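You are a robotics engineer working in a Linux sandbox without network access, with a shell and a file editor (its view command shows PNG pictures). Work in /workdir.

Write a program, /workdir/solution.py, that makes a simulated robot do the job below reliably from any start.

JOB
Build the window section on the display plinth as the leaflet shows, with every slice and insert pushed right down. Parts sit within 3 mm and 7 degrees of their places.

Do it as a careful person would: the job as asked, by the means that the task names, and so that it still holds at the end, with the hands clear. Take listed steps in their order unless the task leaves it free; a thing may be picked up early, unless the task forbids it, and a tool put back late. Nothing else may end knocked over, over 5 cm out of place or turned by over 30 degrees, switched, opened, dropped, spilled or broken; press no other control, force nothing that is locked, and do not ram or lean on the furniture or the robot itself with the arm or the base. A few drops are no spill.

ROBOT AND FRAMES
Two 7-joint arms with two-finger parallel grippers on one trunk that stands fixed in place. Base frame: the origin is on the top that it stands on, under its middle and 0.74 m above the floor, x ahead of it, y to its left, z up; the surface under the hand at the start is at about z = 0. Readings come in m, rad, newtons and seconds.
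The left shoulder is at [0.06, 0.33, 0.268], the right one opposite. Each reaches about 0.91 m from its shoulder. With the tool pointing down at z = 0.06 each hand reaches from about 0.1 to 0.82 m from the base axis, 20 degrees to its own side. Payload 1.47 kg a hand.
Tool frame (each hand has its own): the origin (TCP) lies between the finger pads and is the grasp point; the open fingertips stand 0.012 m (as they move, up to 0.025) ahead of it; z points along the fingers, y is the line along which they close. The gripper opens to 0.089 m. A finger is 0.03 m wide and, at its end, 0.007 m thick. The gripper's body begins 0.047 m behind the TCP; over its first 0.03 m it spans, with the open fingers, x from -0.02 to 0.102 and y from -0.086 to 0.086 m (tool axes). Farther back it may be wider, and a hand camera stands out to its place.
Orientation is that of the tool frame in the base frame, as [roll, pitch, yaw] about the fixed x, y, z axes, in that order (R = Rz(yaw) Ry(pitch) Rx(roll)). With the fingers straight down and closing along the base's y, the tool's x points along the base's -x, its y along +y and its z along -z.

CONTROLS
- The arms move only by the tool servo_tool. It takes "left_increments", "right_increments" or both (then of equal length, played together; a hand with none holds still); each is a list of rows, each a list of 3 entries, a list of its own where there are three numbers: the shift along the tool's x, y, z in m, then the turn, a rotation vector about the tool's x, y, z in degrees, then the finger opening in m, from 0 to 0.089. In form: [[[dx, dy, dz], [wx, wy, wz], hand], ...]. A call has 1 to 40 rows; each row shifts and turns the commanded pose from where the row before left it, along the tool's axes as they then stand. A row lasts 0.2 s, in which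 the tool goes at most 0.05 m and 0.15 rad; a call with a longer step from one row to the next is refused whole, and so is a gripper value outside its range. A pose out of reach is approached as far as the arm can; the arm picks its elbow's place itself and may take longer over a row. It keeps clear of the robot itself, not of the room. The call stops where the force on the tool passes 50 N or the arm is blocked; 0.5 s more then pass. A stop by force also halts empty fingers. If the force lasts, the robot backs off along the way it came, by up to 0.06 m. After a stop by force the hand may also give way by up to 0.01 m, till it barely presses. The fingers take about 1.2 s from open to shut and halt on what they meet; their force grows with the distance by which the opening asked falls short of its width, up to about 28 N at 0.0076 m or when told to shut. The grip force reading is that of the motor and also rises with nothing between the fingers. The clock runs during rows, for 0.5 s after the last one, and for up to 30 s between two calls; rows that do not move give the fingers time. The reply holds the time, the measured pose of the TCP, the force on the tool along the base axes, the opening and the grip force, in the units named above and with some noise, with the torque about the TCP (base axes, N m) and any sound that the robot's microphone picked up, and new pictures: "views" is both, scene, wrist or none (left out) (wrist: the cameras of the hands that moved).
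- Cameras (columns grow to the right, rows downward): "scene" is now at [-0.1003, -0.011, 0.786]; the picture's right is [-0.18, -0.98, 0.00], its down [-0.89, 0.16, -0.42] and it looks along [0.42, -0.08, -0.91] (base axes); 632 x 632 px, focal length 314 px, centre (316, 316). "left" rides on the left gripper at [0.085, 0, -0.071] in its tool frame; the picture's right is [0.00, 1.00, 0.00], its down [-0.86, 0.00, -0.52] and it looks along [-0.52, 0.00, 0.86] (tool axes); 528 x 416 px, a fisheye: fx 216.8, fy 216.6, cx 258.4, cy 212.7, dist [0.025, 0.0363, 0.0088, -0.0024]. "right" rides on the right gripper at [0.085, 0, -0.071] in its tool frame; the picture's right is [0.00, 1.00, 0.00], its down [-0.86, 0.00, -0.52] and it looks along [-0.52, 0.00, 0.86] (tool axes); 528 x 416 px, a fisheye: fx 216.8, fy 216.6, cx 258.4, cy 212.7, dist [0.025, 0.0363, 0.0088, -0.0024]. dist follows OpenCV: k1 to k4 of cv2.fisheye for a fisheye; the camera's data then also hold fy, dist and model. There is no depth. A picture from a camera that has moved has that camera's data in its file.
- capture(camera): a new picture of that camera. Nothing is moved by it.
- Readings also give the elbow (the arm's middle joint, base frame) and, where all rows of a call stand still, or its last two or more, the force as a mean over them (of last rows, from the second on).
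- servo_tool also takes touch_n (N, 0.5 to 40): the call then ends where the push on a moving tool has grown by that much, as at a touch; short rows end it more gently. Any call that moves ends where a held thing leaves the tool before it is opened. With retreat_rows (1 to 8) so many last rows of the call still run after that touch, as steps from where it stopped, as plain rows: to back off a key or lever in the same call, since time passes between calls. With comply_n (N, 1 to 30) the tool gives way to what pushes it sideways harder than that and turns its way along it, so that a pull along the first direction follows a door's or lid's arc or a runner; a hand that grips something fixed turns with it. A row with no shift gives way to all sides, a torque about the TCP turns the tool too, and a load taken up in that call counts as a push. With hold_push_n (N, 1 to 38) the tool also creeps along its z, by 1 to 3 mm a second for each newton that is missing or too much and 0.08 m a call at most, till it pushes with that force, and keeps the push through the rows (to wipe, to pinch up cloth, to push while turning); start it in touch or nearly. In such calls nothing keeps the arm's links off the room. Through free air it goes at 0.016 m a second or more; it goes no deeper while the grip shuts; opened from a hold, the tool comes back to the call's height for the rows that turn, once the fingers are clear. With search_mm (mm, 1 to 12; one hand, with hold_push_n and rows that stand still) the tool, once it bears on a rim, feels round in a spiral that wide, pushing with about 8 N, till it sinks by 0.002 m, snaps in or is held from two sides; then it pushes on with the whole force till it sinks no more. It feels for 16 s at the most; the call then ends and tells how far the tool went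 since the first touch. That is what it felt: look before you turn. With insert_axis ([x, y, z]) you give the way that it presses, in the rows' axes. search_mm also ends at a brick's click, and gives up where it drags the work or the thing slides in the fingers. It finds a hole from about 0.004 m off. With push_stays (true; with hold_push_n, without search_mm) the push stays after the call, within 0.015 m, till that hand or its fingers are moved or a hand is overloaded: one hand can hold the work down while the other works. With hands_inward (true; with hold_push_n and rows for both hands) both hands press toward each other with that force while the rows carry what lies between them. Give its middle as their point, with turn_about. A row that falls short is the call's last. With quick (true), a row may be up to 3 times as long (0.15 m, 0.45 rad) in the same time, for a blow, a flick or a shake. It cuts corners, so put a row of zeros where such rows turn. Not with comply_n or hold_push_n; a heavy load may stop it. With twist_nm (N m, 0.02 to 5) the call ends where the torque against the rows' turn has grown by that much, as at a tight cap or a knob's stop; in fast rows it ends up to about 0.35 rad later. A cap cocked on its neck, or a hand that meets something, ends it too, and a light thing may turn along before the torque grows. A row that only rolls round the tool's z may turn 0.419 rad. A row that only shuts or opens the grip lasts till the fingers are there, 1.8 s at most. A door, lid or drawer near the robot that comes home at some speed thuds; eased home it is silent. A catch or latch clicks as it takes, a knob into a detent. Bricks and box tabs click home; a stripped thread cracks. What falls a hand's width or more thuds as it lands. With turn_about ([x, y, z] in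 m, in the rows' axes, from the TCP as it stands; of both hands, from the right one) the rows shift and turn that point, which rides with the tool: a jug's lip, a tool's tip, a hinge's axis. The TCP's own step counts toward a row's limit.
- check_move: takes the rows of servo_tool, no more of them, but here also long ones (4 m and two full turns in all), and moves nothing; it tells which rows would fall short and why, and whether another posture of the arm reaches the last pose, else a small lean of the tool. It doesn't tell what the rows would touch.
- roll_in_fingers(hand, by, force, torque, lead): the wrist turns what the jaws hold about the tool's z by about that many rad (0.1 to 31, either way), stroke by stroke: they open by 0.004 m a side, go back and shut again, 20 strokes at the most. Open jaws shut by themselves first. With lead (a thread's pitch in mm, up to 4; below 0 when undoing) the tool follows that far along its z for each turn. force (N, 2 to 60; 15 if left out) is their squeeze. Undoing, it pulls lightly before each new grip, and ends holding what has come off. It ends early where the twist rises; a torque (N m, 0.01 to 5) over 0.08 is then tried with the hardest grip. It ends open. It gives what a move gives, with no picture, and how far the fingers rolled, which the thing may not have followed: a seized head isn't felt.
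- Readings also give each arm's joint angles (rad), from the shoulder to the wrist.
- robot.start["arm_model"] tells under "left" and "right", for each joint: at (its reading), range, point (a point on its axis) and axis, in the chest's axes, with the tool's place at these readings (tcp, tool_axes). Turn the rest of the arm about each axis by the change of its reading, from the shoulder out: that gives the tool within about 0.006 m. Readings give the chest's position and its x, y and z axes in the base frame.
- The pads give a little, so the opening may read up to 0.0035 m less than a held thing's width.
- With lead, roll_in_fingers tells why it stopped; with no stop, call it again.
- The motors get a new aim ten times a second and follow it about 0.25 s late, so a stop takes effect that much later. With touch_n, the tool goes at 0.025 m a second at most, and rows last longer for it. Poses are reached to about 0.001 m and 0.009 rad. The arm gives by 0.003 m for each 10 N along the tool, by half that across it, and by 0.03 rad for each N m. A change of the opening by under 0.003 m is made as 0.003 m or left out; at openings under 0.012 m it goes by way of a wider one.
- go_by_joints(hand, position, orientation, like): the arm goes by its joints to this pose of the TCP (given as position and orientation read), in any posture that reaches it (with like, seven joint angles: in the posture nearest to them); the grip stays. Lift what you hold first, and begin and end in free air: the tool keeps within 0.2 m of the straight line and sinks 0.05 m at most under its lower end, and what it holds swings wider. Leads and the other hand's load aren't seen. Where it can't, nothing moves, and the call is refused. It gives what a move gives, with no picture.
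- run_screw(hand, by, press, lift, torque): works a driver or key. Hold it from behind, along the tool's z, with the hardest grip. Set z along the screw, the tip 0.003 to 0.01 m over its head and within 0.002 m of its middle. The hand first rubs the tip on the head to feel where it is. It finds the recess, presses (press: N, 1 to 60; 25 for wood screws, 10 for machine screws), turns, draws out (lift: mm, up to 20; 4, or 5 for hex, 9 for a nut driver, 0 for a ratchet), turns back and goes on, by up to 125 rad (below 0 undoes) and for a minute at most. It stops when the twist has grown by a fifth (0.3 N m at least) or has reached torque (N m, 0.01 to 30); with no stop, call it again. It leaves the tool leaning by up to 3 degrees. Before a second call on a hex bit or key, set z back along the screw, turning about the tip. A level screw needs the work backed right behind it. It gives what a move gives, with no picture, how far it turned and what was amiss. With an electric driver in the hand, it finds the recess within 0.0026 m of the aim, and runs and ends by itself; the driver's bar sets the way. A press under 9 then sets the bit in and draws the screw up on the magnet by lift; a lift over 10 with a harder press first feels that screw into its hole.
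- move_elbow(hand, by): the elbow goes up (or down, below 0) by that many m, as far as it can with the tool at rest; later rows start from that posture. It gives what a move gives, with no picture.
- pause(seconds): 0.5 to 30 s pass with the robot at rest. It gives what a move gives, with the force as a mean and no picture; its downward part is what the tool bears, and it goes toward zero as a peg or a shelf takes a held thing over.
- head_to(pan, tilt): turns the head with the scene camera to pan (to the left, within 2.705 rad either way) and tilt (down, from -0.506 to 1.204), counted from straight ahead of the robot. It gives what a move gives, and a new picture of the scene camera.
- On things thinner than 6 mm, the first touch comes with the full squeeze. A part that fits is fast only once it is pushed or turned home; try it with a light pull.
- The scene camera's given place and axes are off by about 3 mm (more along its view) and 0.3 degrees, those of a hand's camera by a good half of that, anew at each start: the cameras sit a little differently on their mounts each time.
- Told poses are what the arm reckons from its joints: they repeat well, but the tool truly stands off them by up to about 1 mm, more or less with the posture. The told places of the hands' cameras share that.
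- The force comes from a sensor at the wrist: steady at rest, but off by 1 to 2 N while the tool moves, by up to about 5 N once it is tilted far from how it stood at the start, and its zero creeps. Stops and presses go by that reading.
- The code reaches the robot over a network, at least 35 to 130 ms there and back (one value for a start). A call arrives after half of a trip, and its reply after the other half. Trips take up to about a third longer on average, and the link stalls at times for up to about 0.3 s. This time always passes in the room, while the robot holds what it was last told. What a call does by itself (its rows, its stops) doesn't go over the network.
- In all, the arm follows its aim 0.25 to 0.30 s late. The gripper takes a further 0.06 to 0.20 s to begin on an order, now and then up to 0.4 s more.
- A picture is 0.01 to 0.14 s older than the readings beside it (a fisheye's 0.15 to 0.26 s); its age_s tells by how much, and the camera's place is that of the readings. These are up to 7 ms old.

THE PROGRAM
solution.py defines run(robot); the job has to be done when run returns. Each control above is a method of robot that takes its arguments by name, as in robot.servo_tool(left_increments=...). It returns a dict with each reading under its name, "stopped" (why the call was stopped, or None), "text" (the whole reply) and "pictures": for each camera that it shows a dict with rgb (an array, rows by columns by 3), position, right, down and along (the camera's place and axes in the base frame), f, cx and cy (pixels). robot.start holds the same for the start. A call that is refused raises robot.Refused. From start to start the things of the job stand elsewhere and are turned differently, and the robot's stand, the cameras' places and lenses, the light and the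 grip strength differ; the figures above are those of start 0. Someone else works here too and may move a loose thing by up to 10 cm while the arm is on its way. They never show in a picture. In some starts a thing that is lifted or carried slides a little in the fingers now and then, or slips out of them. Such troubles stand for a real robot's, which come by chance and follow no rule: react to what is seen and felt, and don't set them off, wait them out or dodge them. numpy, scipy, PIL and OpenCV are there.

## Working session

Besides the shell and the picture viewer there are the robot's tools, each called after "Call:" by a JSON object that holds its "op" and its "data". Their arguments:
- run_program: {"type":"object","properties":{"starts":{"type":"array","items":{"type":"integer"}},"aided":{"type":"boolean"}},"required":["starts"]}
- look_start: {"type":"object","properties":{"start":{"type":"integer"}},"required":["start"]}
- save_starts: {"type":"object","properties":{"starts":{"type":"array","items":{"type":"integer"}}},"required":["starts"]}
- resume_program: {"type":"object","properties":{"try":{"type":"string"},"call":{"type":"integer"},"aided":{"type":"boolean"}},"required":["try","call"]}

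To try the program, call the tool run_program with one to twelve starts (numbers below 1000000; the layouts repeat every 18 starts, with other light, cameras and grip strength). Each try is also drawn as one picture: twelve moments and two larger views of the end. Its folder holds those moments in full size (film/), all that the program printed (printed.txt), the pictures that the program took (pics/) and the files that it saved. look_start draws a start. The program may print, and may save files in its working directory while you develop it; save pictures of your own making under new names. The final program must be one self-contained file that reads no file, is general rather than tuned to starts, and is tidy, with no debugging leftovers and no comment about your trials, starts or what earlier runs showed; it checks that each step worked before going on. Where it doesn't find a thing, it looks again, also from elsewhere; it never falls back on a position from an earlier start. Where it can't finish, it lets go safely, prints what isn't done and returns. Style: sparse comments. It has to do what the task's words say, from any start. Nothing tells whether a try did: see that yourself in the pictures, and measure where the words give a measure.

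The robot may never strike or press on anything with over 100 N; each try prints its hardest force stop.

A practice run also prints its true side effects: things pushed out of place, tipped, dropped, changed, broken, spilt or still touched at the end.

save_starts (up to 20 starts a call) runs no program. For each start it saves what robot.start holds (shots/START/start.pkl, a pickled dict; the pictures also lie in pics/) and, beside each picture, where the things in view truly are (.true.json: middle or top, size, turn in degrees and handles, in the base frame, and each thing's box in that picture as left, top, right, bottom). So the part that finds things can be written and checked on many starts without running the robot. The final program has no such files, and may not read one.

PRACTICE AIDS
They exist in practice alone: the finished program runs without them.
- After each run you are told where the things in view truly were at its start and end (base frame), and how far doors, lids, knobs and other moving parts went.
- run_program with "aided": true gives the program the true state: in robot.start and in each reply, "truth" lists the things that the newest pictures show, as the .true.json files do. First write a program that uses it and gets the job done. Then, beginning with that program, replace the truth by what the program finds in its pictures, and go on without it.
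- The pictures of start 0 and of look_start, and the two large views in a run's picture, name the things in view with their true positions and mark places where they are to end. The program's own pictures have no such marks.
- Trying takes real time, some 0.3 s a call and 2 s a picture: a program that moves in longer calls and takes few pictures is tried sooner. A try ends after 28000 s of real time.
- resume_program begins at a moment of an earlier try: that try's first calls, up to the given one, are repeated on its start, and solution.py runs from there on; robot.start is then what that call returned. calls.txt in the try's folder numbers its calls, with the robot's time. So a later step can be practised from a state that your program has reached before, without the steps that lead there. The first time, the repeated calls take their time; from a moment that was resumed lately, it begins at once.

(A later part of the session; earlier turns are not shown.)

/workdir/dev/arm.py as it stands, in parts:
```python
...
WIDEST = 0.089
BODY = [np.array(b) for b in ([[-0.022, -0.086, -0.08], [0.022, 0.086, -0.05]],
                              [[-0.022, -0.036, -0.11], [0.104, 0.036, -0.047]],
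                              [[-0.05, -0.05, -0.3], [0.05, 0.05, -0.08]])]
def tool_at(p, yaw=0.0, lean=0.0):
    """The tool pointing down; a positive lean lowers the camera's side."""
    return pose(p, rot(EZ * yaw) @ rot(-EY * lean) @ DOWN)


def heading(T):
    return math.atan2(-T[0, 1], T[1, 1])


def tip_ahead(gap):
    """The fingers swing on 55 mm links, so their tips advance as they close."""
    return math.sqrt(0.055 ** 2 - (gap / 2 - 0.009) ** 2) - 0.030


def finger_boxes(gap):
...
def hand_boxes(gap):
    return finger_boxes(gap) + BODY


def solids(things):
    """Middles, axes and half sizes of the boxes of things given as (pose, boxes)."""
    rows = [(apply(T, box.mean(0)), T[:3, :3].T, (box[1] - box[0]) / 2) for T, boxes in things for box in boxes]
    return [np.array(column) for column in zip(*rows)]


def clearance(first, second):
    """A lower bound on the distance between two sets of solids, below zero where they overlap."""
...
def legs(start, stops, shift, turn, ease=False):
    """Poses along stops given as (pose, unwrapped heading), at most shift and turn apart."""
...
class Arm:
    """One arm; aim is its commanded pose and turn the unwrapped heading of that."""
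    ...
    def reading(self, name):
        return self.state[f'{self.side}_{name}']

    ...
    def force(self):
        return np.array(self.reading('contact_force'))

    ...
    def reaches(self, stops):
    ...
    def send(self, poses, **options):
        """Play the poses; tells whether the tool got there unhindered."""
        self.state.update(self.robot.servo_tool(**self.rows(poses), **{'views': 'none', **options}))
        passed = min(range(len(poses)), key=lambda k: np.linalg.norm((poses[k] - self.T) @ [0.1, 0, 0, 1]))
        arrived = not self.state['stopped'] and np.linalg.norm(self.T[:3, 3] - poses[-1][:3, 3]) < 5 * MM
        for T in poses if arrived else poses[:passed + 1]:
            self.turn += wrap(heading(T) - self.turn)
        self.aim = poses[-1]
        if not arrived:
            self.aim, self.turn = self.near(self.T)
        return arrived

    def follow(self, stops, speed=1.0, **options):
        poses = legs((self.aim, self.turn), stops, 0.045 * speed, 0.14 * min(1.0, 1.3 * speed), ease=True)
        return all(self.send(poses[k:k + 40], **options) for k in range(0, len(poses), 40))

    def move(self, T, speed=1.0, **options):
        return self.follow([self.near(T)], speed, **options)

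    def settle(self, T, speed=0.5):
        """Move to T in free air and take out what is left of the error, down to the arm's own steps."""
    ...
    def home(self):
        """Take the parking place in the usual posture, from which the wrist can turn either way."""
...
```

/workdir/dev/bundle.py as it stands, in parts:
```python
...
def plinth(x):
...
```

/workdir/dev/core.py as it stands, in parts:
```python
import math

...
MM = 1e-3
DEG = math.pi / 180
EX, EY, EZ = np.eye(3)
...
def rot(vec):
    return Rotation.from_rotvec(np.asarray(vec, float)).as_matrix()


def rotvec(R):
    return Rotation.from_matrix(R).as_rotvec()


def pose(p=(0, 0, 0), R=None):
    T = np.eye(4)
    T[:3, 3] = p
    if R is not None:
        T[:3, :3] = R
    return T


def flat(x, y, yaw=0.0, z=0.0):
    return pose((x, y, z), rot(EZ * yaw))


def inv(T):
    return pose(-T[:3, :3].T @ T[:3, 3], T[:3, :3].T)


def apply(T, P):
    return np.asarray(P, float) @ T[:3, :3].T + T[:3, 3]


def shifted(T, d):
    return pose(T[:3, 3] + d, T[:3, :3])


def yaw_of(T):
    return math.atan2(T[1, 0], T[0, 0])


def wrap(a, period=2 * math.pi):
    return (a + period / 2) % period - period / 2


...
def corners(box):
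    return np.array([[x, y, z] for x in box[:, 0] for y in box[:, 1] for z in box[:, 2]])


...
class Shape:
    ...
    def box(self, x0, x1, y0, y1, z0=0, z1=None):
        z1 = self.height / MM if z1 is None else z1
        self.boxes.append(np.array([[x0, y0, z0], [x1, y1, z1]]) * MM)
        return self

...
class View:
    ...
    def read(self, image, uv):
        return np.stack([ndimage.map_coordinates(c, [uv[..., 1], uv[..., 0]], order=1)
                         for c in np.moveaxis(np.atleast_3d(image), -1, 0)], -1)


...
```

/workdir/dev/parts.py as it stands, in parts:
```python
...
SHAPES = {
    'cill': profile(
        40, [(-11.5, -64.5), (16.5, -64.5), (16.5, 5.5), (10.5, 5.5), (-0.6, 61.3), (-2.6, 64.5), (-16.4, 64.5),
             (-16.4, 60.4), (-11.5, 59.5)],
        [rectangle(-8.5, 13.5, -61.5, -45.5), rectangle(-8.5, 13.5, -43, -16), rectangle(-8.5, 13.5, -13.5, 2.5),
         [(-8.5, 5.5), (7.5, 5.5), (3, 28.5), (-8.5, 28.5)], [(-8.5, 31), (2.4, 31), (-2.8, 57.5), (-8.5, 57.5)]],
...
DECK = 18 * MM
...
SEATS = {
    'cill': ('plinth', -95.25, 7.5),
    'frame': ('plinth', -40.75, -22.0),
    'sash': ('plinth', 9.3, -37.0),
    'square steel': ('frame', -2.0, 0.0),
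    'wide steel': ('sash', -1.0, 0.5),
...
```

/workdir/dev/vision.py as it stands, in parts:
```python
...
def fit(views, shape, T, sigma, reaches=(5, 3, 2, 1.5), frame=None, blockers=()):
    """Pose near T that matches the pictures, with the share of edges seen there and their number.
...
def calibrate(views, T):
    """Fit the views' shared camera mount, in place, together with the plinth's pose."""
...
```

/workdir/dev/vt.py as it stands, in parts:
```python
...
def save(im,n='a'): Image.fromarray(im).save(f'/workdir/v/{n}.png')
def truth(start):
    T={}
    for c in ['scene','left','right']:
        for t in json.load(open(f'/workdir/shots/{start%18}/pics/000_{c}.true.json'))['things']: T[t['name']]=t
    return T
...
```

View /workdir/v/a.png

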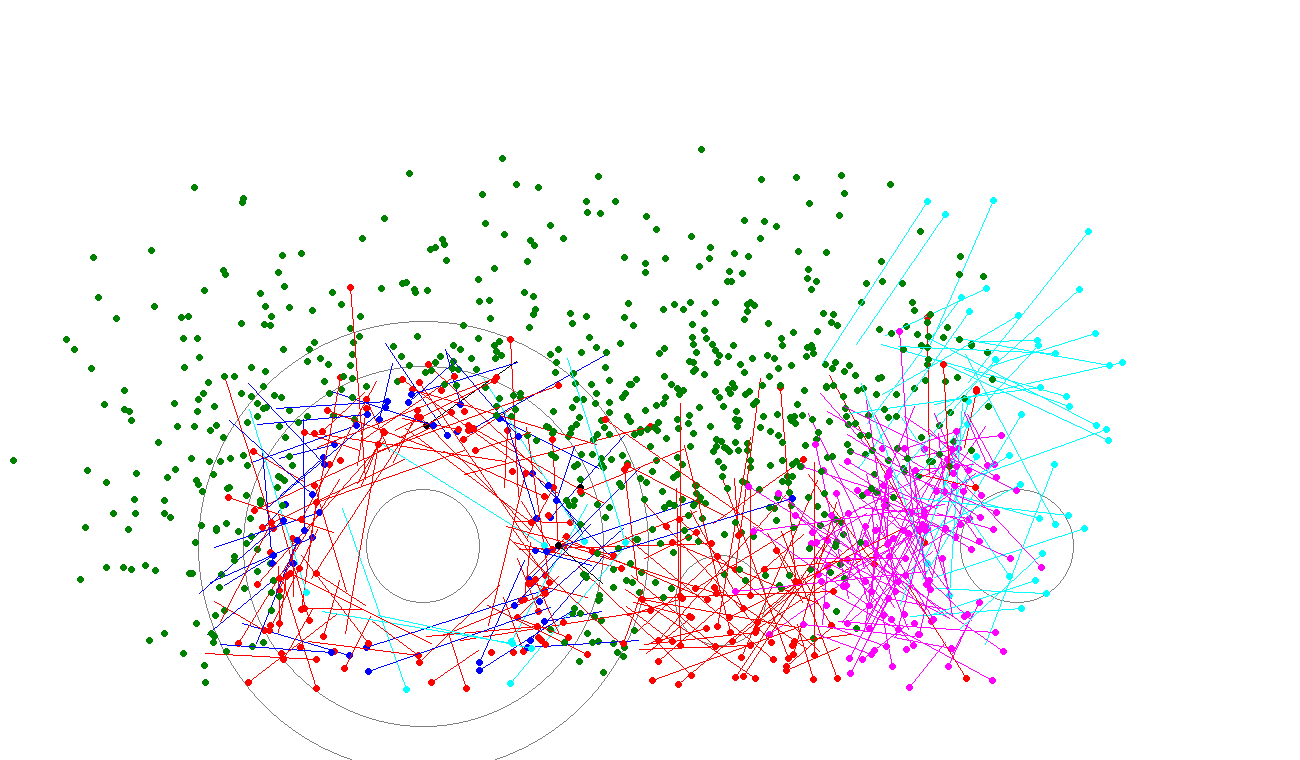

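```bash
cd /workdir/dev; cat > plan.py <<'EOF'


# ---------------------------------------------------------------- planning

# Where the fingers can take each part: pad middle x, y (mm), closing direction (degrees), width, depth of the tips (mm).
GRIPS = {
    'cill': [(2.5, -13, 0, 28, 22), (2.5, -42, 0, 28, 22)],
    'frame': [(-10, 0, 90, 70, 22), (-10, -4, 0, 54, 22)],
    'sash': [(4, 0, 90, 68, 22), (-1, -1, 0, 48, 22)],
    'square steel': [(0, 0, 90, 31, 20), (0, 0, 0, 31, 20)],
    'wide steel': [(0, 0, 90, 32, 20), (0, 0, 0, 41, 20)],
    'yellow foam': [(0, -7, 0, 47, 17)],
    'green foam': [(0, -7, 0, 41, 17)],
    'glazing': [(-3, 0, 90, 28, 22), (0, 0, 0, 70, 22)],
    'bridge': [(0, 0, 90, 28, 16)],
    'bead': [(0, -6, 0, 20, 20), (-2, 0.5, 90, 23, 20)],
}
LEANS = {0: 0.0, -15: 0.3, -30: 0.7, -45: 1.3, -60: 2.5, 15: 0.7, 30: 2.5}
CRUISE = 0.128
BENCH = (np.eye(4), [np.array([[-1, -1, -0.1], [1, 1, 0]])])
SLAB = np.array([[-0.125, -0.09, 0], [0.125, 0.09, DECK]])
POSTS = solids([(flat(x, y, k * math.pi / 4), [np.array([[-r, -0.42 * r, 0], [r, 0.42 * r, top]])]) for k in range(4)
                for x, y, r, top in [(0, 0, 0.045, 0.9), (0.06, 0.33, 0.06, 0.35), (0.06, -0.33, 0.06, 0.35)]])


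def lowest(T, boxes):
    return min(apply(T, corners(box))[:, 2].min() for box in boxes)


def raised(T, by):
    return shifted(T, EZ * by)


def posture(arm, T):
    """T with its heading wound into the wrist's range, and how awkward it is for the arm."""
    wrist = (T[:3, 3] - 0.247 * T[:3, 2])[:2]
    own, other = wrist - (0.06, arm.sign * 0.33), wrist - (0.06, -arm.sign * 0.33)
    middle = arm.sign * 2.85 + 0.7 * math.atan2(own[1], own[0])
    off = wrap(heading(T) - middle)
    tight = [0.2 - np.hypot(*own), np.hypot(*own) - 0.6, 0.13 - np.hypot(*wrist), 0.3 - np.hypot(*other)]
    return (T, middle + off), (off / math.pi) ** 6 + 25 * sum(max(0, t) for t in tight)


def routes(start, goal, room, load=()):
    """Clear ways from start to goal, both (pose, heading), that go up over everything on the bench."""
    def body(T):
        return [(T, hand_boxes(0.06))] + [(T @ held, boxes) for held, boxes in load]

    def above(T, turn):
        return raised(T, max(0, CRUISE - min(lowest(*thing) for thing in body(T)))), turn

    def clear(T):
        return clearance(solids(body(T)), room) > 6 * MM and (not load or clearance(solids(body(T)[1:]), POSTS) > 0)

    def cramped(T):
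        x, y = (T[:3, 3] - 0.247 * T[:3, 2])[:2]
        return min(np.hypot(x - 0.06, abs(y) - 0.33), np.hypot(T[0, 3] - 0.06, abs(T[1, 3]) - 0.33), x + 0.08) < 0.2

    a, b = above(*start), above(*goal)
    ways = [[b], *([(pose((x, T[1, 3], T[2, 3] + z), T[:3, :3]), turn) for T, turn in (a, b)] + [b]
                   for x, z in [(0.32, 0), (0.26, 0), (0.26, 0.12)])]
    if np.hypot(*(a[0] - b[0])[:2, 3]) + 0.1 * abs(a[1] - b[1]) > 0.13 and any(map(cramped, legs(a, [b], 0.04, 0.4))):
        ways = ways[1:] + ways[:1]
    for stops in ways:
        if all(map(clear, legs(a, stops, 0.03, 0.25))):
            yield [a, *stops, goal]


class Grasp:
    """A way to hold a part: G is the tool's pose in the part's frame."""

    def __init__(self, shape, grip, flip, lean):
        x, y, direction, width, depth = grip
        self.width, self.cost = width * MM, LEANS[lean]
        self.wide = min(WIDEST, self.width + 16 * MM)
        G = tool_at((x * MM, y * MM, 0), (direction - 90 + flip) * DEG, lean * DEG)
        G = G @ pose((0, 0, 0.01 - tip_ahead(self.width)))
        tips = shape.height - (depth + 8 * abs(math.sin(lean * DEG))) * MM
        self.G = raised(G, tips - lowest(G, finger_boxes(self.width)))
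        self.rise = shape.height + 0.015 - lowest(self.G, finger_boxes(self.wide))

    def room(self, T, others):
        return min(clearance(solids([(T @ self.G, hand_boxes(gap))]), others) for gap in (self.width, self.wide))

    def short(self, T, others):
        """How far above T the part has to be let go for the fingers to stay clear."""
        for lift in np.arange(0, 13) * MM:
            if clearance(solids([(raised(T @ self.G, lift), hand_boxes(self.width + 4 * MM))]), others) > 1 * MM:
                return lift
        return None
EOF
cat > job1.py <<'EOF'


NAMES = {'cill': 'cill slice', 'frame': 'frame slice', 'sash': 'sash slice', 'square steel': 'square steel insert', 'wide steel': 'wide steel insert', 'yellow foam': 'yellow foam insert', 'green foam': 'green foam insert', 'glazing': 'glazing slice', 'bridge': 'blue glazing bridge', 'bead': 'bead slice', 'plinth': 'display plinth', 'holder': 'insert holder', 'leaflet': 'leaflet'}
import pickle
np.set_printoptions(precision=2, suppress=True, linewidth=200)

ENTRY = {'frame': [(3, 0, 14), (0, 0, 14)], 'sash': [(0, -3, 14), (0, 0, 14)], 'bead': [(2.5, -2.5, 14), (0, 0, 14)],
         'glazing': [(-1.5, -2.5, 15), (-1.5, 0, 15), (-1.5, 0, 5), (0.3, 0, 5)]}


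def dpose(A, B):
    D = inv(B) @ A
    return np.r_[D[:3, 3] / MM, rotvec(D[:3, :3]) / DEG]


class Job:
    def __init__(self, robot):
        self.robot, self.state = robot, dict(robot.start)
        self.arms = [Arm(robot, side, self.state) for side in ('left', 'right')]
        self.where, self.built, self.furniture = {}, [], []
        self.truth = {t['name']: t for t in robot.start.get('truth', [])}
        self.shots = []

    def true(self, name):
        self.truth.update({t['name']: t for t in self.state.get('truth', [])})
        t = self.truth[NAMES[name]]
        return flat(*t['centre'][:2], t['yaw'] * DEG, t['foot_top_z'][0])

    def look(self, arm, tag):
        view = arm.look()
        self.true('plinth')
        self.shots.append(dict(tag=tag, hand=arm.side, pic=self.state['pictures'][arm.side], mount=arm.mount.copy(), where=dict(self.where), truth=dict(self.truth),
                               state={k: v for k, v in self.state.items() if k != 'pictures'}))
        return view

    def things(self, but=()):
        return [(T, SHAPES[name].boxes) for name, T in self.where.items() if name not in but]

    def room(self, but=()):
        return solids(self.things(but) + self.furniture + [BENCH, (self.where['plinth'], [SLAB])])

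    def seat(self, name):
        host, x, y = SEATS[name]
        T = self.where[host]
        return flat(*apply(T, (x * MM, y * MM, 0))[:2], yaw_of(T), DECK)

    def go(self, arm, T):
        for stops in routes((arm.aim, arm.turn), posture(arm, T)[0], self.room()):
            if arm.reaches(stops):
                return arm.follow(stops)
        return False

    def park(self, arm):
        if arm.sign * arm.aim[1, 3] < 0.5 or arm.aim[2, 3] < 0.29:
            self.go(arm, tool_at((0.30, arm.sign * 0.52, 0.30), arm.sign * math.pi / 2))

    def use(self, arm):
        """Park the other arm, and take this arm's own reckoning of the plinth."""
        for other in self.arms:
            if other is not arm:
                self.park(other)
        change = arm.plinth @ inv(self.where['plinth'])
        for name in ['plinth', *self.built]:
            self.where[name] = change @ self.where[name]

    def prepare(self):
        for arm in self.arms:
            if arm.aim[2, 3] < 0.36:
                arm.move(raised(arm.aim, 0.36 - arm.aim[2, 3]))
            arm.home()
        self.state.update(self.robot.head_to(pan=0.0, tilt=1.1))
        if 'display plinth' not in self.truth:
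            self.truth['display plinth'] = dict(centre=[0.26, 0, 0], yaw=-90, foot_top_z=[0, 0])
            self.truth['insert holder'] = dict(centre=[0.419, 0.012, 0], yaw=-91, foot_top_z=[0, 0])
        for n in SHAPES:
            try: self.where[n] = self.true(n)
            except KeyError: print('no truth', n)
        L = self.true('leaflet')
        slope = pose((0, -0.0965, 0), rot(EX * 62 * DEG))
        self.furniture = [(L @ slope, [np.array([[-0.21, 0, -0.1], [0.21, 0.3, 0]])]),
                          (self.true('holder'), [np.array([[-0.062, -0.031, 0], [0.062, 0.031, 0.022]])])]
        for arm in self.arms[::-1]:
            views = []
            for yaw, z in ((180, 0.15), (90, 0.06), (90, 0.15), (0, 0.06), (0, 0.15)):
                yaw *= arm.sign * DEG
                p = apply(self.where['plinth'], (0, -0.03, z)) + rot(EZ * yaw) @ EX * 0.02
                if self.go(arm, tool_at(p, yaw)):
                    views.append(self.look(arm, 'calib'))
            arm.plinth = calibrate(views, self.where['plinth'])
            print(arm.side, len(views), dpose(arm.plinth, self.true('plinth')), arm.mount[:3, 3] / MM)
            self.use(arm)
            if arm.side == 'right': self.park(arm)

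    def spots(self, name, arm):
        """Free places on the bench where the part can be set down and taken anew."""
        others, T = solids(self.things([name]) + self.furniture + [(self.where['plinth'], [SLAB])]), self.where[name]
        spots = [flat(x, arm.sign * y) for x in np.arange(0.26, 0.5, 0.04) for y in np.arange(0.04, 0.5, 0.04)]
        probe = [np.array([[-0.02, -0.02, 0], [0.02, 0.02, 0.2]])]
        return sorted(spots, key=lambda S: 0.1 * np.linalg.norm(S[:3, 3] - T[:3, 3]) -
                      min(0.09, clearance(solids([(S, probe)]), others)))[:1]

    def plans(self, name):
        shape, T, room, found = SHAPES[name], self.where[name], self.room([name]), []
        seats = [self.seat(name) @ flat(0, 0, 2 * math.pi * k / shape.turns) for k in range(shape.turns)]
        spots = {arm: [S @ flat(0, 0, k * math.pi / 2) for S in self.spots(name, arm) for k in range(4)] for arm in self.arms}
        for rank, grip in enumerate(GRIPS[name]):
            for flip in (0, 180):
                for lean in LEANS:
                    grasp = Grasp(shape, grip, flip, lean)
                    free = grasp.room(T, room)
                    if free < 2 * MM or grasp.room(T, POSTS) < 0 or clearance(solids([(grasp.G, BODY)]), solids([(np.eye(4), shape.boxes)])) < 3 * MM:
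                        continue
                    ends = [(end, grasp.short(end, room), True) for end in seats]
                    for arm in self.arms:
                        pick, effort = posture(arm, T @ grasp.G)
                        effort += grasp.cost + 0.3 * rank + 40 * max(0, 0.012 - free) + max(0, -arm.sign * T[1, 3])
                        if effort > 6:
                            continue
                        for end, short, final in ends + [(end, 0.0, False) for end in spots[arm] if grasp.room(end, room) > 8 * MM]:
                            if short is not None:
                                put, strain = posture(arm, raised(end @ grasp.G, short))
                                cost = effort + strain + 30 * short + 0.05 * abs(pick[1] - put[1]) + (grasp.cost if final else 2)
                                found.append((cost, arm, grasp, pick, put, end, short, final, lean))
        return sorted(found, key=lambda plan: plan[0])

    def choose(self, name):
        shape, ways, checks = SHAPES[name], {}, 0
        for plan in self.plans(name):
            cost, arm, grasp, pick, put, end, short, final, lean = plan
            if checks > 80:
                break
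            self.use(arm)
            if (arm, grasp) not in ways:
                ways[arm, grasp] = None
                for stops in itertools.islice(routes((arm.aim, arm.turn), pick, self.room()), 2):
                    checks += 1
                    if arm.reaches(stops):
                        ways[arm, grasp] = stops
                        break
            there = ways[arm, grasp]
            if there:
                for back in itertools.islice(routes(pick, put, self.room([name]), [(inv(grasp.G), shape.boxes)]), 2):
                    checks += 1
                    if arm.reaches(there + back):
                        print(f'--- {name}: {checks} checks {arm.side} cost {cost:.2f} lean {lean} w {grasp.width} yaw {pick[1] / DEG:.0f}->{put[1] / DEG:.0f} short {short / MM:.0f} final {final} t {self.state["time"]}')
                        return plan, there, back
        print('no plan', name, checks)

    def step(self, name):
        shape = SHAPES[name]
        chosen = self.choose(name)
        if not chosen: return False
        (cost, arm, grasp, pick, put, end, short, final, lean), there, back = chosen
        G, width, rise = grasp.G, grasp.width, grasp.rise
        arm.opening = grasp.wide
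        if not arm.follow(there[:-1] + [(raised(pick[0], rise), pick[1])]):
            print('stopped on the way', self.state['stopped'])
        view = self.look(arm, 'pre ' + name)
        T0 = self.true(name)
        if np.linalg.norm(T0[:3, 3] - self.where[name][:3, 3]) > 5 * MM:
            print('MOVED', dpose(T0, self.where[name]), T0[:3, 3])
            self.where[name] = T0
            return self.step(name)
        loose = 2 * DEG if name in ('bridge', 'yellow foam', 'green foam') else 0.01 * DEG
        T, q, k = fit([view], shape, self.where[name], [3 * MM, 3 * MM, 0.1 * MM, loose, loose, 4 * DEG], (8, 5, 3, 2, 1.5), blockers=self.things([name]))
        print('pre fit', dpose(T, T0), round(q, 2), k)
        T = T if q > 0.4 else T0
        arm.settle(raised(T @ G, rise))
        ok = arm.move(T @ G, 0.3, touch_n=4)
        arm.grip(width - (8 if name not in ('glazing',) else 3) * MM)
        print('grip', ok, self.state['stopped'], arm.gap, arm.reading('grip_force'), arm.force)
        if not ok or abs(arm.gap - width) > 7 * MM:
            self.look(arm, 'badgrip'); print('BAD GRIP', dpose(self.true(name), T0)); return False
        held = inv(arm.T) @ T
        del self.where[name]
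        ok = arm.follow([arm.near(raised(arm.aim, back[1][0][2, 3] - arm.aim[2, 3]))], 0.4)
        if not ok:
            print('LIFT', self.state['stopped'], self.state['text']); self.robot.pause(seconds=1); self.look(arm, 'lost'); print(self.truth[NAMES[name]]); return False
        view = self.look(arm, 'lift ' + name)
        sigma = [3 * MM, 0.5 * MM, 3 * MM, 0.5 * DEG, 4 * DEG, 0.5 * DEG]
        H, q, k = fit([view], shape, arm.T @ held, sigma, (8, 5, 3, 2, 1.5), frame=arm.T)
        print('lift held', dpose(H @ inv(held), arm.T), round(q, 2), k, 'vs truth', dpose(H, self.true(name)), arm.gap)
        if q > 0.4: held = inv(arm.T) @ H
        near = solids([(end, shape.boxes)])
        mouth = max([apply(Tb, box[1])[2] for Tb, boxes in self.things() for box in boxes if clearance(solids([(Tb, [box])]), near) < 4.5 * MM] + [0.03])
        hover = mouth + 6 * MM - end[2, 3]
        ok = arm.follow(back[2:-1] + [(raised(end @ inv(held), hover), put[1])], 0.8)
        if not ok:
            print('CARRY', self.state['stopped'], self.state['text']); self.robot.pause(seconds=1); self.look(arm, 'lost'); print(self.truth[NAMES[name]]); return False
        view = self.look(arm, 'hover ' + name)
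        H, q, k = fit([view], shape, arm.T @ held, sigma, (8, 5, 3, 2, 1.5), frame=arm.T, blockers=self.things())
        print('hover held', dpose(H @ inv(held), arm.T), round(q, 2), k, 'vs truth', dpose(H, self.true(name)), self.truth[NAMES[name]]['tilt'], arm.gap)
        if q > 0.4: held = inv(arm.T) @ H
        host = SEATS[name][0]
        if final:
            P, q, k = fit([view], SHAPES[host], self.where[host], [MM, MM, 0.3 * MM, 1e-4, 1e-4, 0.5 * DEG], (4, 3, 2, 1.5), blockers=self.things([host]) + [(H, shape.boxes)])
            print('host', dpose(P, self.where[host]), round(q, 2), k)
            seat = self.seat(name)
            end = flat(*seat[:2, 3], yaw_of(seat) + round(wrap(yaw_of(end) - yaw_of(seat)) / (math.pi / 2)) * math.pi / 2, DECK)
            if q > 0.4 and k > 40:
                end = P @ inv(self.where[host]) @ end
                end[2, 3] = DECK
        goal = end @ inv(held)
        entry = [np.array(p) * MM for p in ENTRY.get(name, []) if final] or [np.array([0, 0, hover])]
        def at(p): return shifted(goal, self.where['plinth'][:3, :3] @ p)
        p = np.r_[entry[0][:2], hover]
        arm.settle(at(p))
        print('settled', dpose(arm.T @ held, raised(end, hover)), 'F', arm.force)
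        for target in entry + [np.r_[entry[-1][:2], short or -3 * MM]]:
            n = math.ceil(np.linalg.norm(target - p) / (12 * MM))
            for q in np.linspace(p, target, n + 1)[1:]:
                ok = arm.move(at(q), 0.1, touch_n=12)
                if np.linalg.norm(arm.force) > 2 or not ok: print(f'  h {q / MM}', dpose(arm.T @ held, end), 'F', arm.force, self.state['stopped'] or '')
                if not ok: break
            p = target
            if not ok: break
        if (arm.T @ held)[2, 3] - end[2, 3] > short + 2 * MM:
            print('STUCK'); self.look(arm, 'stuck')
            return False
        arm.grip(width + 4 * MM)
        arm.settle(raised(goal, short + rise + 0.01))
        view = self.look(arm, 'after ' + name)
        T, q, k = fit([view], shape, end, [2 * MM, 2 * MM, 3 * MM, DEG, DEG, 2 * DEG], (8, 5, 3, 2, 1.5), blockers=self.things())
        print('after', dpose(T, end), round(q, 2), k, 'truth', dpose(self.true(name), self.true('plinth') @ flat(0, 0, 0, DECK)), self.truth[NAMES[name]]['tilt'], self.truth[NAMES[name]]['foot_top_z'])
        self.where[name] = end
        if not final: return self.step(name)
        self.built.append(name)
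        if self.truth[NAMES[name]]['foot_top_z'][0] > 0.0185:
            top = apply(end, (0, 0, shape.height))
            arm.grip(0)
            P = tool_at(top + EZ * tip_ahead(0), heading(goal))
            arm.settle(raised(P, short + 5 * MM))
            h = short + 5 * MM
            while h > -3 * MM:
                h -= 3 * MM
                ok = arm.move(raised(P, h), 0.1, touch_n=20)
                print(f'  press {h / MM:5.1f}', dpose(arm.T, P), 'F', arm.force, self.state['stopped'] or '')
                if not ok: break
            arm.settle(raised(P, 0.04))
            self.look(arm, 'pressed ' + name)
            print('truth', dpose(self.true(name), self.true('plinth') @ flat(0, 0, 0, DECK)), self.truth[NAMES[name]]['tilt'], self.truth[NAMES[name]]['foot_top_z'])
        return True


def run(robot):
    job = Job(robot)
    try:
        job.prepare()
        for name in SEATS:
            if not job.step(name): break
        else:
            for arm in job.arms: job.park(arm)
    finally:
        pickle.dump(job.shots, open('shots.pkl', 'wb'))
        print('\n' * 3, 'built', job.built)
EOF
sed -i 's/^import math$/import itertools\nimport math/' core.py
cat core.py parts.py vision.py arm.py plan.py job1.py > ../solution.py
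```

```text
(no output)
```

Call:
{"op": "run_program", "data": {"starts": [0], "aided": true}}

```text
start 0: the program ran to its end; ended at 225 s after 160 calls; force stops 0; side effects: cut steel0 is still touched; picture: runs/016_start0/film.png
truly, at the start (base frame, m): cill slice middle [0.3, 0.052, 0.02], turned -63.0 degrees; frame slice middle [0.193, -0.376, 0.025], turned 104.0 degrees; sash slice middle [0.066, 0.163, 0.03], turned -20.0 degrees; bead slice middle [0.306, -0.45, 0.045], turned -81.0 degrees; glazing slice middle [0.381, -0.364, 0.038], turned -142.0 degrees; square steel insert middle [0.401, -0.465, 0.037], turned 31.0 degrees; wide steel insert middle [0.353, 0.256, 0.042], turned -18.0 degrees; yellow foam insert middle [0.416, -0.071, 0.04], turned 3.0 degrees; green foam insert middle [0.418, -0.113, 0.045], turned 3.0 degrees; blue glazing bridge middle [0.421, -0.153, 0.052], turned -87.0 degrees; display plinth middle [0.26, -0.15, 0.016], turned -90.0 degrees; insert holder middle [0.418, -0.113, 0.011], turned -87.0 degrees; leaflet middle [0.584, -0.181, 0.133], turned -94.0 degrees
truly, at the end (base frame, m): cill slice middle [0.268, -0.054, 0.038], turned -90.0 degrees; frame slice middle [0.238, -0.109, 0.043], turned -90.0 degrees; sash slice middle [0.223, -0.158, 0.048], turned -90.0 degrees; bead slice middle [0.306, -0.45, 0.045], turned -81.0 degrees; glazing slice middle [0.381, -0.364, 0.038], turned -142.0 degrees; square steel insert middle [0.238, -0.106, 0.097], turned 0.0 degrees; wide steel insert middle [0.353, 0.256, 0.042], turned -18.0 degrees; yellow foam insert middle [0.416, -0.071, 0.04], turned 3.0 degrees; green foam insert middle [0.418, -0.113, 0.045], turned 3.0 degrees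; blue glazing bridge middle [0.421, -0.153, 0.052], turned -87.0 degrees; display plinth middle [0.26, -0.15, 0.016], turned -90.0 degrees; insert holder middle [0.418, -0.113, 0.011], turned -87.0 degrees; leaflet middle [0.584, -0.181, 0.133], turned -94.0 degrees
6  0.04 -0.07  0.17] F [-0.1 -0.6 -0.7]
  h [ 0.  0. -3.] [-0.47  0.35 -0.2  -0.02  0.04  0.04] F [ 0.2 -2.   6.2] 
after [-0.2  -0.01 -0.2   0.13 -0.05  0.19] 0.94 586 truth [-41. -22.  -0.   0.   0.   0.] 0 [0.018, 0.068]
--- sash: 10 checks left cost 2.72 lean 15 w 0.068 yaw 160->180 short 0 final False t 128.2
pre fit [-1.64  0.09 -0.15  0.    0.   -0.19] 0.89 568
grip True None 0.0679 27.9 [-0.1  0.4  0.1]
lift held [-0.03 -0.11 -0.22  0.01  0.14  0.06] 0.7 529 vs truth [-1.26 -0.25 -0.05  0.1  -0.14 -0.28] 0.0679
hover held [-0.17 -0.17  0.37  0.04 -0.07 -0.03] 0.8 524 vs truth [-1.55  0.76 -0.73  0.26  0.1  -0.07] 0 0.0679
settled [ 0.35  0.86  0.07  0.26  0.1  -0.07] F [ 0.2  0.2 -0.9]
  h [ 0.  0. -3.] [ 0.71 -0.56 -0.24  0.15  0.04 -0.04] F [ 0.  -0.5  3.1] 
after [ 1.21 -0.11 -0.84  0.25  0.01  0.03] 0.9 568 truth [-269.    3.  -18.    0.    0.   90.] 0 [0.0, 0.06]
--- sash: 2 checks right cost 0.46 lean 0 w 0.068 yaw -0->-90 short 0 final True t 166.9
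pre fit [-0.57  0.02  0.17  0.   -0.    0.15] 0.87 570
grip True None 0.0679 27.2 [-1.2 -0.8  2.5]
lift held [ 0.3  -0.54 -0.11 -0.03  0.    0.01] 0.81 512 vs truth [-0.16  0.11  0.28  0.03  0.    0.14] 0.0679
hover held [-0.62  0.29  0.42  0.06  0.28 -0.02] 0.88 491 vs truth [-0.15  0.15 -0.33  0.09  0.11  0.31] 0 0.0679
host [-0.   -0.13  0.    0.   -0.   -0.02] 0.52 28
settled [-0.18 -2.99 -0.32  0.09  0.16  0.03] F [-0.4 -0.5 -0.6]
  h [ 0.  0. -3.] [-0.99  0.71 -0.12  0.09  0.16  0.03] F [-1.1 -0.3  4.7] 
after [-0.23  0.42 -0.2   0.02 -0.19  0.01] 0.9 473 truth [  9. -37.  -0.   0.   0.   0.] 0 [0.018, 0.078]
--- square steel: 2 checks right cost 0.03 lean 0 w 0.031 yaw -149->-180 short 0 final True t 201.8
pre fit [ 0.04 -0.01 -0.02  0.   -0.    0.3 ] 0.75 233
grip True None 0.0308 27.3 [-0.7 -0.6  0.1]
lift held [-0.06 -0.5   0.11 -0.04  0.54  0.07] 0.72 196 vs truth [ 0.22  0.04  0.06 -0.04 -0.54  0.23] 0.0308
hover held [ 0.78 -0.11 -0.46 -0.14 -0.42 -0.05] 0.73 196 vs truth [ 0.41  0.2   0.71 -0.17  0.56 -0.12] 1 0.0308
host [-0.93  0.13 -0.13  0.   -0.    0.2 ] 0.82 393
settled [-0.39 -0.73  0.22 -0.17  0.05 -0.16] F [-0.8 -0.3 -1.3]
  h [ 0.   0.  44.2] [-0.04  0.04 47.22 -0.35  0.16 -0.16] F [-3.1 -3.1  8.1] 
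  h [ 0.   0.  32.4] [ 1.15  0.64 42.12 -0.05 -0.12 -0.22] F [0.7 0.2 0.1] stopped in row 4 (right hand): the force on the tool changed by as much as was asked; the commanded pose now lies on the row's line, as far along as the tool got
STUCK



 built ['cill', 'frame', 'sash']
```

```bash
cd /workdir/dev; python - <<'EOF'
s=open('job1.py').read()
s=s.replace("n = math.ceil(np.linalg.norm(target - p) / (12 * MM))","n = math.ceil(np.linalg.norm(target - p) / ((5 if shape.colour != 'white' else 12) * MM))")
s=s.replace("ok = arm.move(at(q), 0.1, touch_n=12)","ok = arm.move(at(q), 0.1, touch_n=12) if shape.colour == 'white' else arm.move(at(q), 0.1)")
s=s.replace("self.state['stopped'] or '')","(self.state['stopped'] or '')[:90], self.state.get('sound', ''))")
s=s.replace("""        if (arm.T @ held)[2, 3] - end[2, 3] > short + 2 * MM:""","""        if (arm.T @ held)[2, 3] - end[2, 3] > short + 8 * MM:""")
open('job1.py','w').write(s)
s=open('arm.py').read()
s=s.replace("poses[-1][:3, 3]) < 5 * MM","poses[-1][:3, 3]) < 16 * MM")
open('arm.py','w').write(s)
EOF
cat core.py parts.py vision.py arm.py plan.py job1.py > ../solution.py
```

```text
(no output)
```

Call:
{"op": "run_program", "data": {"starts": [3], "aided": true}}

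```text
start 3: the program ran to its end; ended at 208 s after 143 calls; force stops 0; side effects: cut steel0 is still touched; picture: runs/017_start3/film.png
truly, at the start (base frame, m): cill slice middle [0.297, 0.078, 0.02], turned -57.0 degrees; frame slice middle [0.285, -0.384, 0.025], turned 80.0 degrees; sash slice middle [0.388, 0.241, 0.03], turned -56.0 degrees; bead slice middle [0.358, -0.453, 0.045], turned -91.0 degrees; glazing slice middle [0.555, -0.292, 0.038], turned -90.0 degrees; square steel insert middle [0.433, -0.504, 0.037], turned -10.0 degrees; wide steel insert middle [0.339, 0.328, 0.042], turned -179.0 degrees; yellow foam insert middle [0.534, -0.091, 0.04], turned -4.0 degrees; green foam insert middle [0.531, -0.133, 0.045], turned -4.0 degrees; blue glazing bridge middle [0.528, -0.172, 0.052], turned -94.0 degrees; display plinth middle [0.36, -0.15, 0.016], turned -90.0 degrees; insert holder middle [0.531, -0.133, 0.011], turned -94.0 degrees; leaflet middle [0.698, -0.039, 0.133], turned -94.0 degrees
truly, at the end (base frame, m): cill slice middle [0.368, -0.054, 0.038], turned -90.0 degrees; frame slice middle [0.339, -0.108, 0.043], turned -90.0 degrees; sash slice middle [0.323, -0.159, 0.048], turned -90.0 degrees; bead slice middle [0.358, -0.453, 0.045], turned -91.0 degrees; glazing slice middle [0.555, -0.292, 0.038], turned -90.0 degrees; square steel insert middle [0.341, -0.105, 0.088], turned 0.0 degrees; wide steel insert middle [0.339, 0.328, 0.042], turned -179.0 degrees; yellow foam insert middle [0.534, -0.091, 0.04], turned -4.0 degrees; green foam insert middle [0.531, -0.133, 0.045], turned -4.0 degrees; blue glazing bridge middle [0.528, -0.172, 0.052], turned -94.0 degrees; display plinth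 middle [0.36, -0.15, 0.016], turned -90.0 degrees; insert holder middle [0.531, -0.133, 0.011], turned -94.0 degrees; leaflet middle [0.698, -0.039, 0.133], turned -94.0 degrees
  0.37  0.4 ] 0 0.0699
host [0. 0. 0. 0. 0. 0.] 0.0 0
settled [ 3.37 -0.29  1.17  0.17 -0.15 -0.21] F [ 0.4  0.1 -0.7]
  h [ 0.  0. -3.] [-0.71  1.05 -0.19  0.05  0.2  -0.04] F [0.3 0.1 0.5] stopped in row 3 (right hand): the force on the tool changed by as much as was asked; the  
after [-0.57  0.86 -0.28  0.13  0.03 -0.14] 0.81 496 truth [-41. -21.  -0.   0.   0.   0.] 0 [0.018, 0.068]
--- sash: 2 checks left cost 0.03 lean 0 w 0.068 yaw 124->90 short 0 final True t 131.5
pre fit [-0.77 -0.3  -0.04 -0.   -0.   -0.19] 0.8 567
grip True None 0.0681 21.9 [-0.5  0.2  1.3]
lift held [-0.11 -0.21 -0.1  -0.12  0.35  0.15] 0.7 546 vs truth [-0.31 -0.23 -0.06 -0.12 -0.35 -0.34] 0.0681
hover held [ 0.12  0.29  0.16 -0.01  0.07 -0.06] 0.65 545 vs truth [-0.59 -0.2   0.2   0.06  0.05  0.21] 1 0.0681
host [-0.14  0.1   0.11 -0.   -0.    0.08] 0.61 182
settled [ 0.2  -2.73 -0.3   0.06  0.05  0.02] F [-0.1  0.1 -0.6]
  h [ 0.  0. -3.] [ 1.09  0.15  0.09 -0.06 -0.13  0.14] F [-0.5  2.1  5.7]  
after [ 0.98  0.09  0.16 -0.11 -0.23  0.15] 0.75 556 truth [  9. -37.  -0.   0.   0.   0.] 0 [0.018, 0.078]
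--- square steel: 2 checks right cost 0.01 lean 0 w 0.031 yaw -190->-180 short 0 final True t 170.5
pre fit [-0.12  0.23 -0.04  0.    0.    0.03] 0.57 233
grip True None 0.0307 21.6 [ 0.4 -0.2  0.3]
lift held [-2.23  0.49  1.68  0.2   0.91  0.06] 0.8 172 vs truth [-1.1   0.11 -1.92  0.2  -0.91 -0.03] 0.0307
hover held [ 2.15 -0.47 -1.55  0.21 -0.29 -0.17] 0.66 196 vs truth [-0.81  0.61 -0.05  0.19  0.24  0.16] 1 0.0307
host [-0.16  0.41 -0.1   0.   -0.   -0.1 ] 0.75 390
settled [-0.35 -0.62  0.65 -0.33 -0.22  0.16] F [ 0.3 -0.1 -0.9]
  h [ 0.    0.   41.25] [ 0.95 -0.   46.65 -0.39 -0.22  0.22] F [-2.3 -1.7  8.3]  
  h [ 0.    0.   36.33] [ 2.01  0.98 44.05 -0.33 -0.33  0.22] F [-2.7 -1.7 13.9]  
  h [ 0.    0.   31.42] [ 2.42  1.14 40.95 -0.21 -0.56  0.22] F [-2.9 -0.7 15.9]  
  h [ 0.   0.  26.5] [ 3.62  1.44 38.95 -0.21 -0.56  0.22] F [-3.5 -3.6 23.3]  
  h [ 0.    0.   21.58] [ 4.76  1.6  34.45 -0.1  -0.73  0.1 ] F [-1.3 -3.6 23.2]  
  h [ 0.    0.   16.67] [ 5.22  1.95 30.75  0.01 -0.85 -0.01] F [-1.  -5.  23.7]  
  h [ 0.    0.   11.75] [ 5.52  1.5  25.25 -0.1  -0.85 -0.01] F [-0.4 -4.2 23.3]  
  h [0.   0.   6.83] [ 5.72  1.65 20.45  0.01 -0.85 -0.01] F [-0.5 -3.4 23.4]  
  h [0.   0.   1.92] [ 5.72  1.65 15.25  0.01 -0.85 -0.01] F [-0.7 -3.5 22.8]  
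  h [ 0.  0. -3.] [ 5.9   1.38 10.35 -0.04 -0.91  0.04] F [-0.7 -3.7 23.3]  
STUCK



 built ['cill', 'frame', 'sash']
```

```bash
cd /workdir; tail -18 runs/017_start3/calls.txt | cut -c1-170
```

```text
126 188.8 s servo_tool
127 189.6 s servo_tool
128 190.5 s servo_tool
129 191.4 s servo_tool
130 192.3 s servo_tool
131 193.5 s servo_tool
132 194.8 s servo_tool
133 196.1 s servo_tool
134 197.3 s servo_tool
135 198.6 s servo_tool
136 199.9 s servo_tool
137 201.1 s servo_tool
138 202.4 s servo_tool
139 203.7 s servo_tool
140 204.9 s servo_tool
141 206.2 s servo_tool
142 207.4 s servo_tool
143 208.3 s servo_tool
```

```bash
cd /workdir/dev; cat > ex8.py <<'EOF'
np.set_printoptions(precision=2, suppress=True, linewidth=200)
def run(robot):
    state = dict(robot.start)
    a = Arm(robot, 'right', state); a.opening = 0.023
    def show(tag):
        t = [t for t in state['truth'] if t['name'].startswith('square')]
        print(tag, a.T[:3, 3] * 1e3, a.force, np.array(a.reading('torque')), a.gap, t and (t[0]['centre'], t[0]['tilt'], t[0]['foot_top_z']), state['stopped'] or '')
    a.look(); show('start')
    for k in range(5):
        a.send([shifted(a.aim, -EZ * MM)] * 3, views='wrist'); show(k)
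    a.grip(0.036); a.look(); show('open')
    state.update(robot.pause(seconds=1)); a.look(); show('later')
    a.move(shifted(a.aim, EZ * 0.03)); a.grip(0); 
    for k in range(24):
        a.send([shifted(a.aim, -EZ * 3 * MM)] * 2, views='wrist' if k % 3 == 0 else 'none')
        show(k)
        if a.force[2] > 35: break
EOF
cat core.py parts.py vision.py arm.py ex8.py > ../solution.py
```

```text
(no output)
```

Call:
{"op": "resume_program", "data": {"try": "017_start3", "call": 133, "aided": true}}

```text
start 3: the program ran to its end; ended at 223 s after 23 calls; force stops 0; side effects: cut steel0 is still touched; picture: runs/018_start3/film.png
truly, at the start (base frame, m): cill slice middle [0.297, 0.078, 0.02], turned -57.0 degrees; frame slice middle [0.285, -0.384, 0.025], turned 80.0 degrees; sash slice middle [0.388, 0.241, 0.03], turned -56.0 degrees; bead slice middle [0.358, -0.453, 0.045], turned -91.0 degrees; glazing slice middle [0.555, -0.292, 0.038], turned -90.0 degrees; square steel insert middle [0.433, -0.504, 0.037], turned -10.0 degrees; wide steel insert middle [0.339, 0.328, 0.042], turned -179.0 degrees; yellow foam insert middle [0.534, -0.091, 0.04], turned -4.0 degrees; green foam insert middle [0.531, -0.133, 0.045], turned -4.0 degrees; blue glazing bridge middle [0.528, -0.172, 0.052], turned -94.0 degrees; display plinth middle [0.36, -0.15, 0.016], turned -90.0 degrees; insert holder middle [0.531, -0.133, 0.011], turned -94.0 degrees; leaflet middle [0.698, -0.039, 0.133], turned -94.0 degrees
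truly, at the end (base frame, m): cill slice middle [0.368, -0.054, 0.038], turned -90.0 degrees; frame slice middle [0.339, -0.109, 0.043], turned -90.0 degrees; sash slice middle [0.323, -0.159, 0.048], turned -90.0 degrees; bead slice middle [0.358, -0.453, 0.045], turned -91.0 degrees; glazing slice middle [0.555, -0.292, 0.038], turned -90.0 degrees; square steel insert middle [0.34, -0.105, 0.086], turned 0.0 degrees; wide steel insert middle [0.339, 0.328, 0.042], turned -179.0 degrees; yellow foam insert middle [0.534, -0.091, 0.04], turned -4.0 degrees; green foam insert middle [0.531, -0.133, 0.045], turned -4.0 degrees; blue glazing bridge middle [0.528, -0.172, 0.052], turned -94.0 degrees; display plinth middle [0.36, -0.15, 0.016], turned -90.0 degrees; insert holder middle [0.531, -0.133, 0.011], turned -94.0 degrees; leaflet middle [0.698, -0.039, 0.133], turned -94.0 degrees
start [ 338.7 -106.1  143.7] [-2.3 -1.4  8.6] [-0.13  0.18 -0.01] 0.0307 ([0.339, -0.107, 0.102], 1, [0.065, 0.139]) 
0 [ 338.7 -105.8  143.7] [-2.3 -2.9 10.4] [-0.16  0.19 -0.02] 0.0307 ([0.339, -0.107, 0.102], 1, [0.065, 0.139]) 
1 [ 338.8 -105.9  143.6] [-3.1 -1.7 12.4] [-0.17  0.24 -0.01] 0.0307 ([0.339, -0.107, 0.102], 1, [0.065, 0.139]) 
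2 [ 339.3 -105.7  143.2] [-3.2 -1.8 13.3] [-0.14  0.21 -0.01] 0.0307 ([0.339, -0.106, 0.101], 1, [0.064, 0.139]) 
3 [ 339.6 -105.4  141.6] [-1.3 -1.8 12.6] [-0.14  0.2  -0.03] 0.0307 ([0.34, -0.106, 0.1], 1, [0.063, 0.138]) 
4 [ 339.6 -105.3  141.6] [-1.5 -2.1 13.5] [-0.17  0.2  -0.01] 0.0307 ([0.34, -0.106, 0.1], 1, [0.063, 0.138]) 
open [ 339.6 -105.4  141.6] [0.5 0.1 0.4] [-0.02  0.06 -0.01] 0.0356 ([0.339, -0.106, 0.1], 1, [0.063, 0.138]) 
later [ 339.6 -105.4  141.6] [ 0.2 -0.3  0.3] [ 0.03  0.02 -0.01] 0.0356 ([0.339, -0.106, 0.1], 1, [0.063, 0.138]) 
0 [ 337.7 -106.3  161.4] [-0.2 -0.2  2.9] [-0.05  0.08  0.  ] 0.0 ([0.34, -0.106, 0.1], 1, [0.063, 0.138]) 
1 [ 337.8 -106.4  161.4] [-1.9  0.3  7.1] [0.01 0.16 0.  ] 0.0 ([0.34, -0.106, 0.1], 1, [0.063, 0.138]) 
2 [ 339.  -104.9  161.2] [-2.  -0.6 12.6] [-0.03  0.21  0.01] 0.0 ([0.34, -0.106, 0.1], 2, [0.062, 0.138]) 
3 [ 339.4 -104.9  159.5] [-2.5  0.2 14.9] [-0.02  0.25 -0.01] 0.0 ([0.34, -0.105, 0.098], 3, [0.06, 0.136]) 
4 [ 339.5 -104.5  157.6] [-2.4 -0.8 18.1] [-0.06  0.33  0.02] 0.0 ([0.34, -0.105, 0.096], 3, [0.058, 0.134]) 
5 [ 340.1 -103.8  157.6] [-4.7  0.9 23.1] [-0.01  0.36 -0.04] 0.0 ([0.34, -0.105, 0.096], 4, [0.058, 0.134]) 
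6 [ 340.3 -103.3  155.2] [-4.2  0.3 24. ] [ 0.02  0.38 -0.01] 0.0 ([0.341, -0.105, 0.094], 4, [0.055, 0.132]) 
7 [ 340.1 -103.7  152.8] [-4.   0.6 24. ] [-0.06  0.45 -0.02] 0.0 ([0.34, -0.105, 0.091], 4, [0.052, 0.129]) 
8 [ 340.3 -103.   149.5] [-4.3  0.5 23.7] [-0.02  0.43 -0.02] 0.0 ([0.34, -0.105, 0.088], 5, [0.049, 0.127]) 
9 [ 340.7 -103.6  148. ] [-5.7 -1.9 28. ] [-0.16  0.48 -0.01] 0.0 ([0.34, -0.105, 0.086], 5, [0.048, 0.125]) 
10 [ 340.5 -103.5  147.5] [-9.7 -4.3 35.5] [-0.15  0.7   0.  ] 0.0 ([0.34, -0.105, 0.086], 4, [0.047, 0.125])
```

```bash
cd /workdir; ls runs/018_start3/pics | grep png | tr '\n' ' '; python - <<'EOF'
from PIL import Image
import glob
f=sorted(glob.glob('runs/018_start3/pics/*right.png'))
W=Image.new('RGB',(1200,1200))
for i,p in enumerate([f[1],f[-5],f[-3],f[-1]]):
    W.paste(Image.open(p).crop((160,110,360,310)).resize((600,600),Image.BICUBIC),((i%2)*600,(i//2)*600))
W.save('v/a.png')
EOF
```

```text
162_right.png 163_right.png 164_right.png 165_right.png 166_right.png 167_right.png 169_right.png 172_right.png 175_right.png 178_right.png 182_right.png 185_right.png 
```

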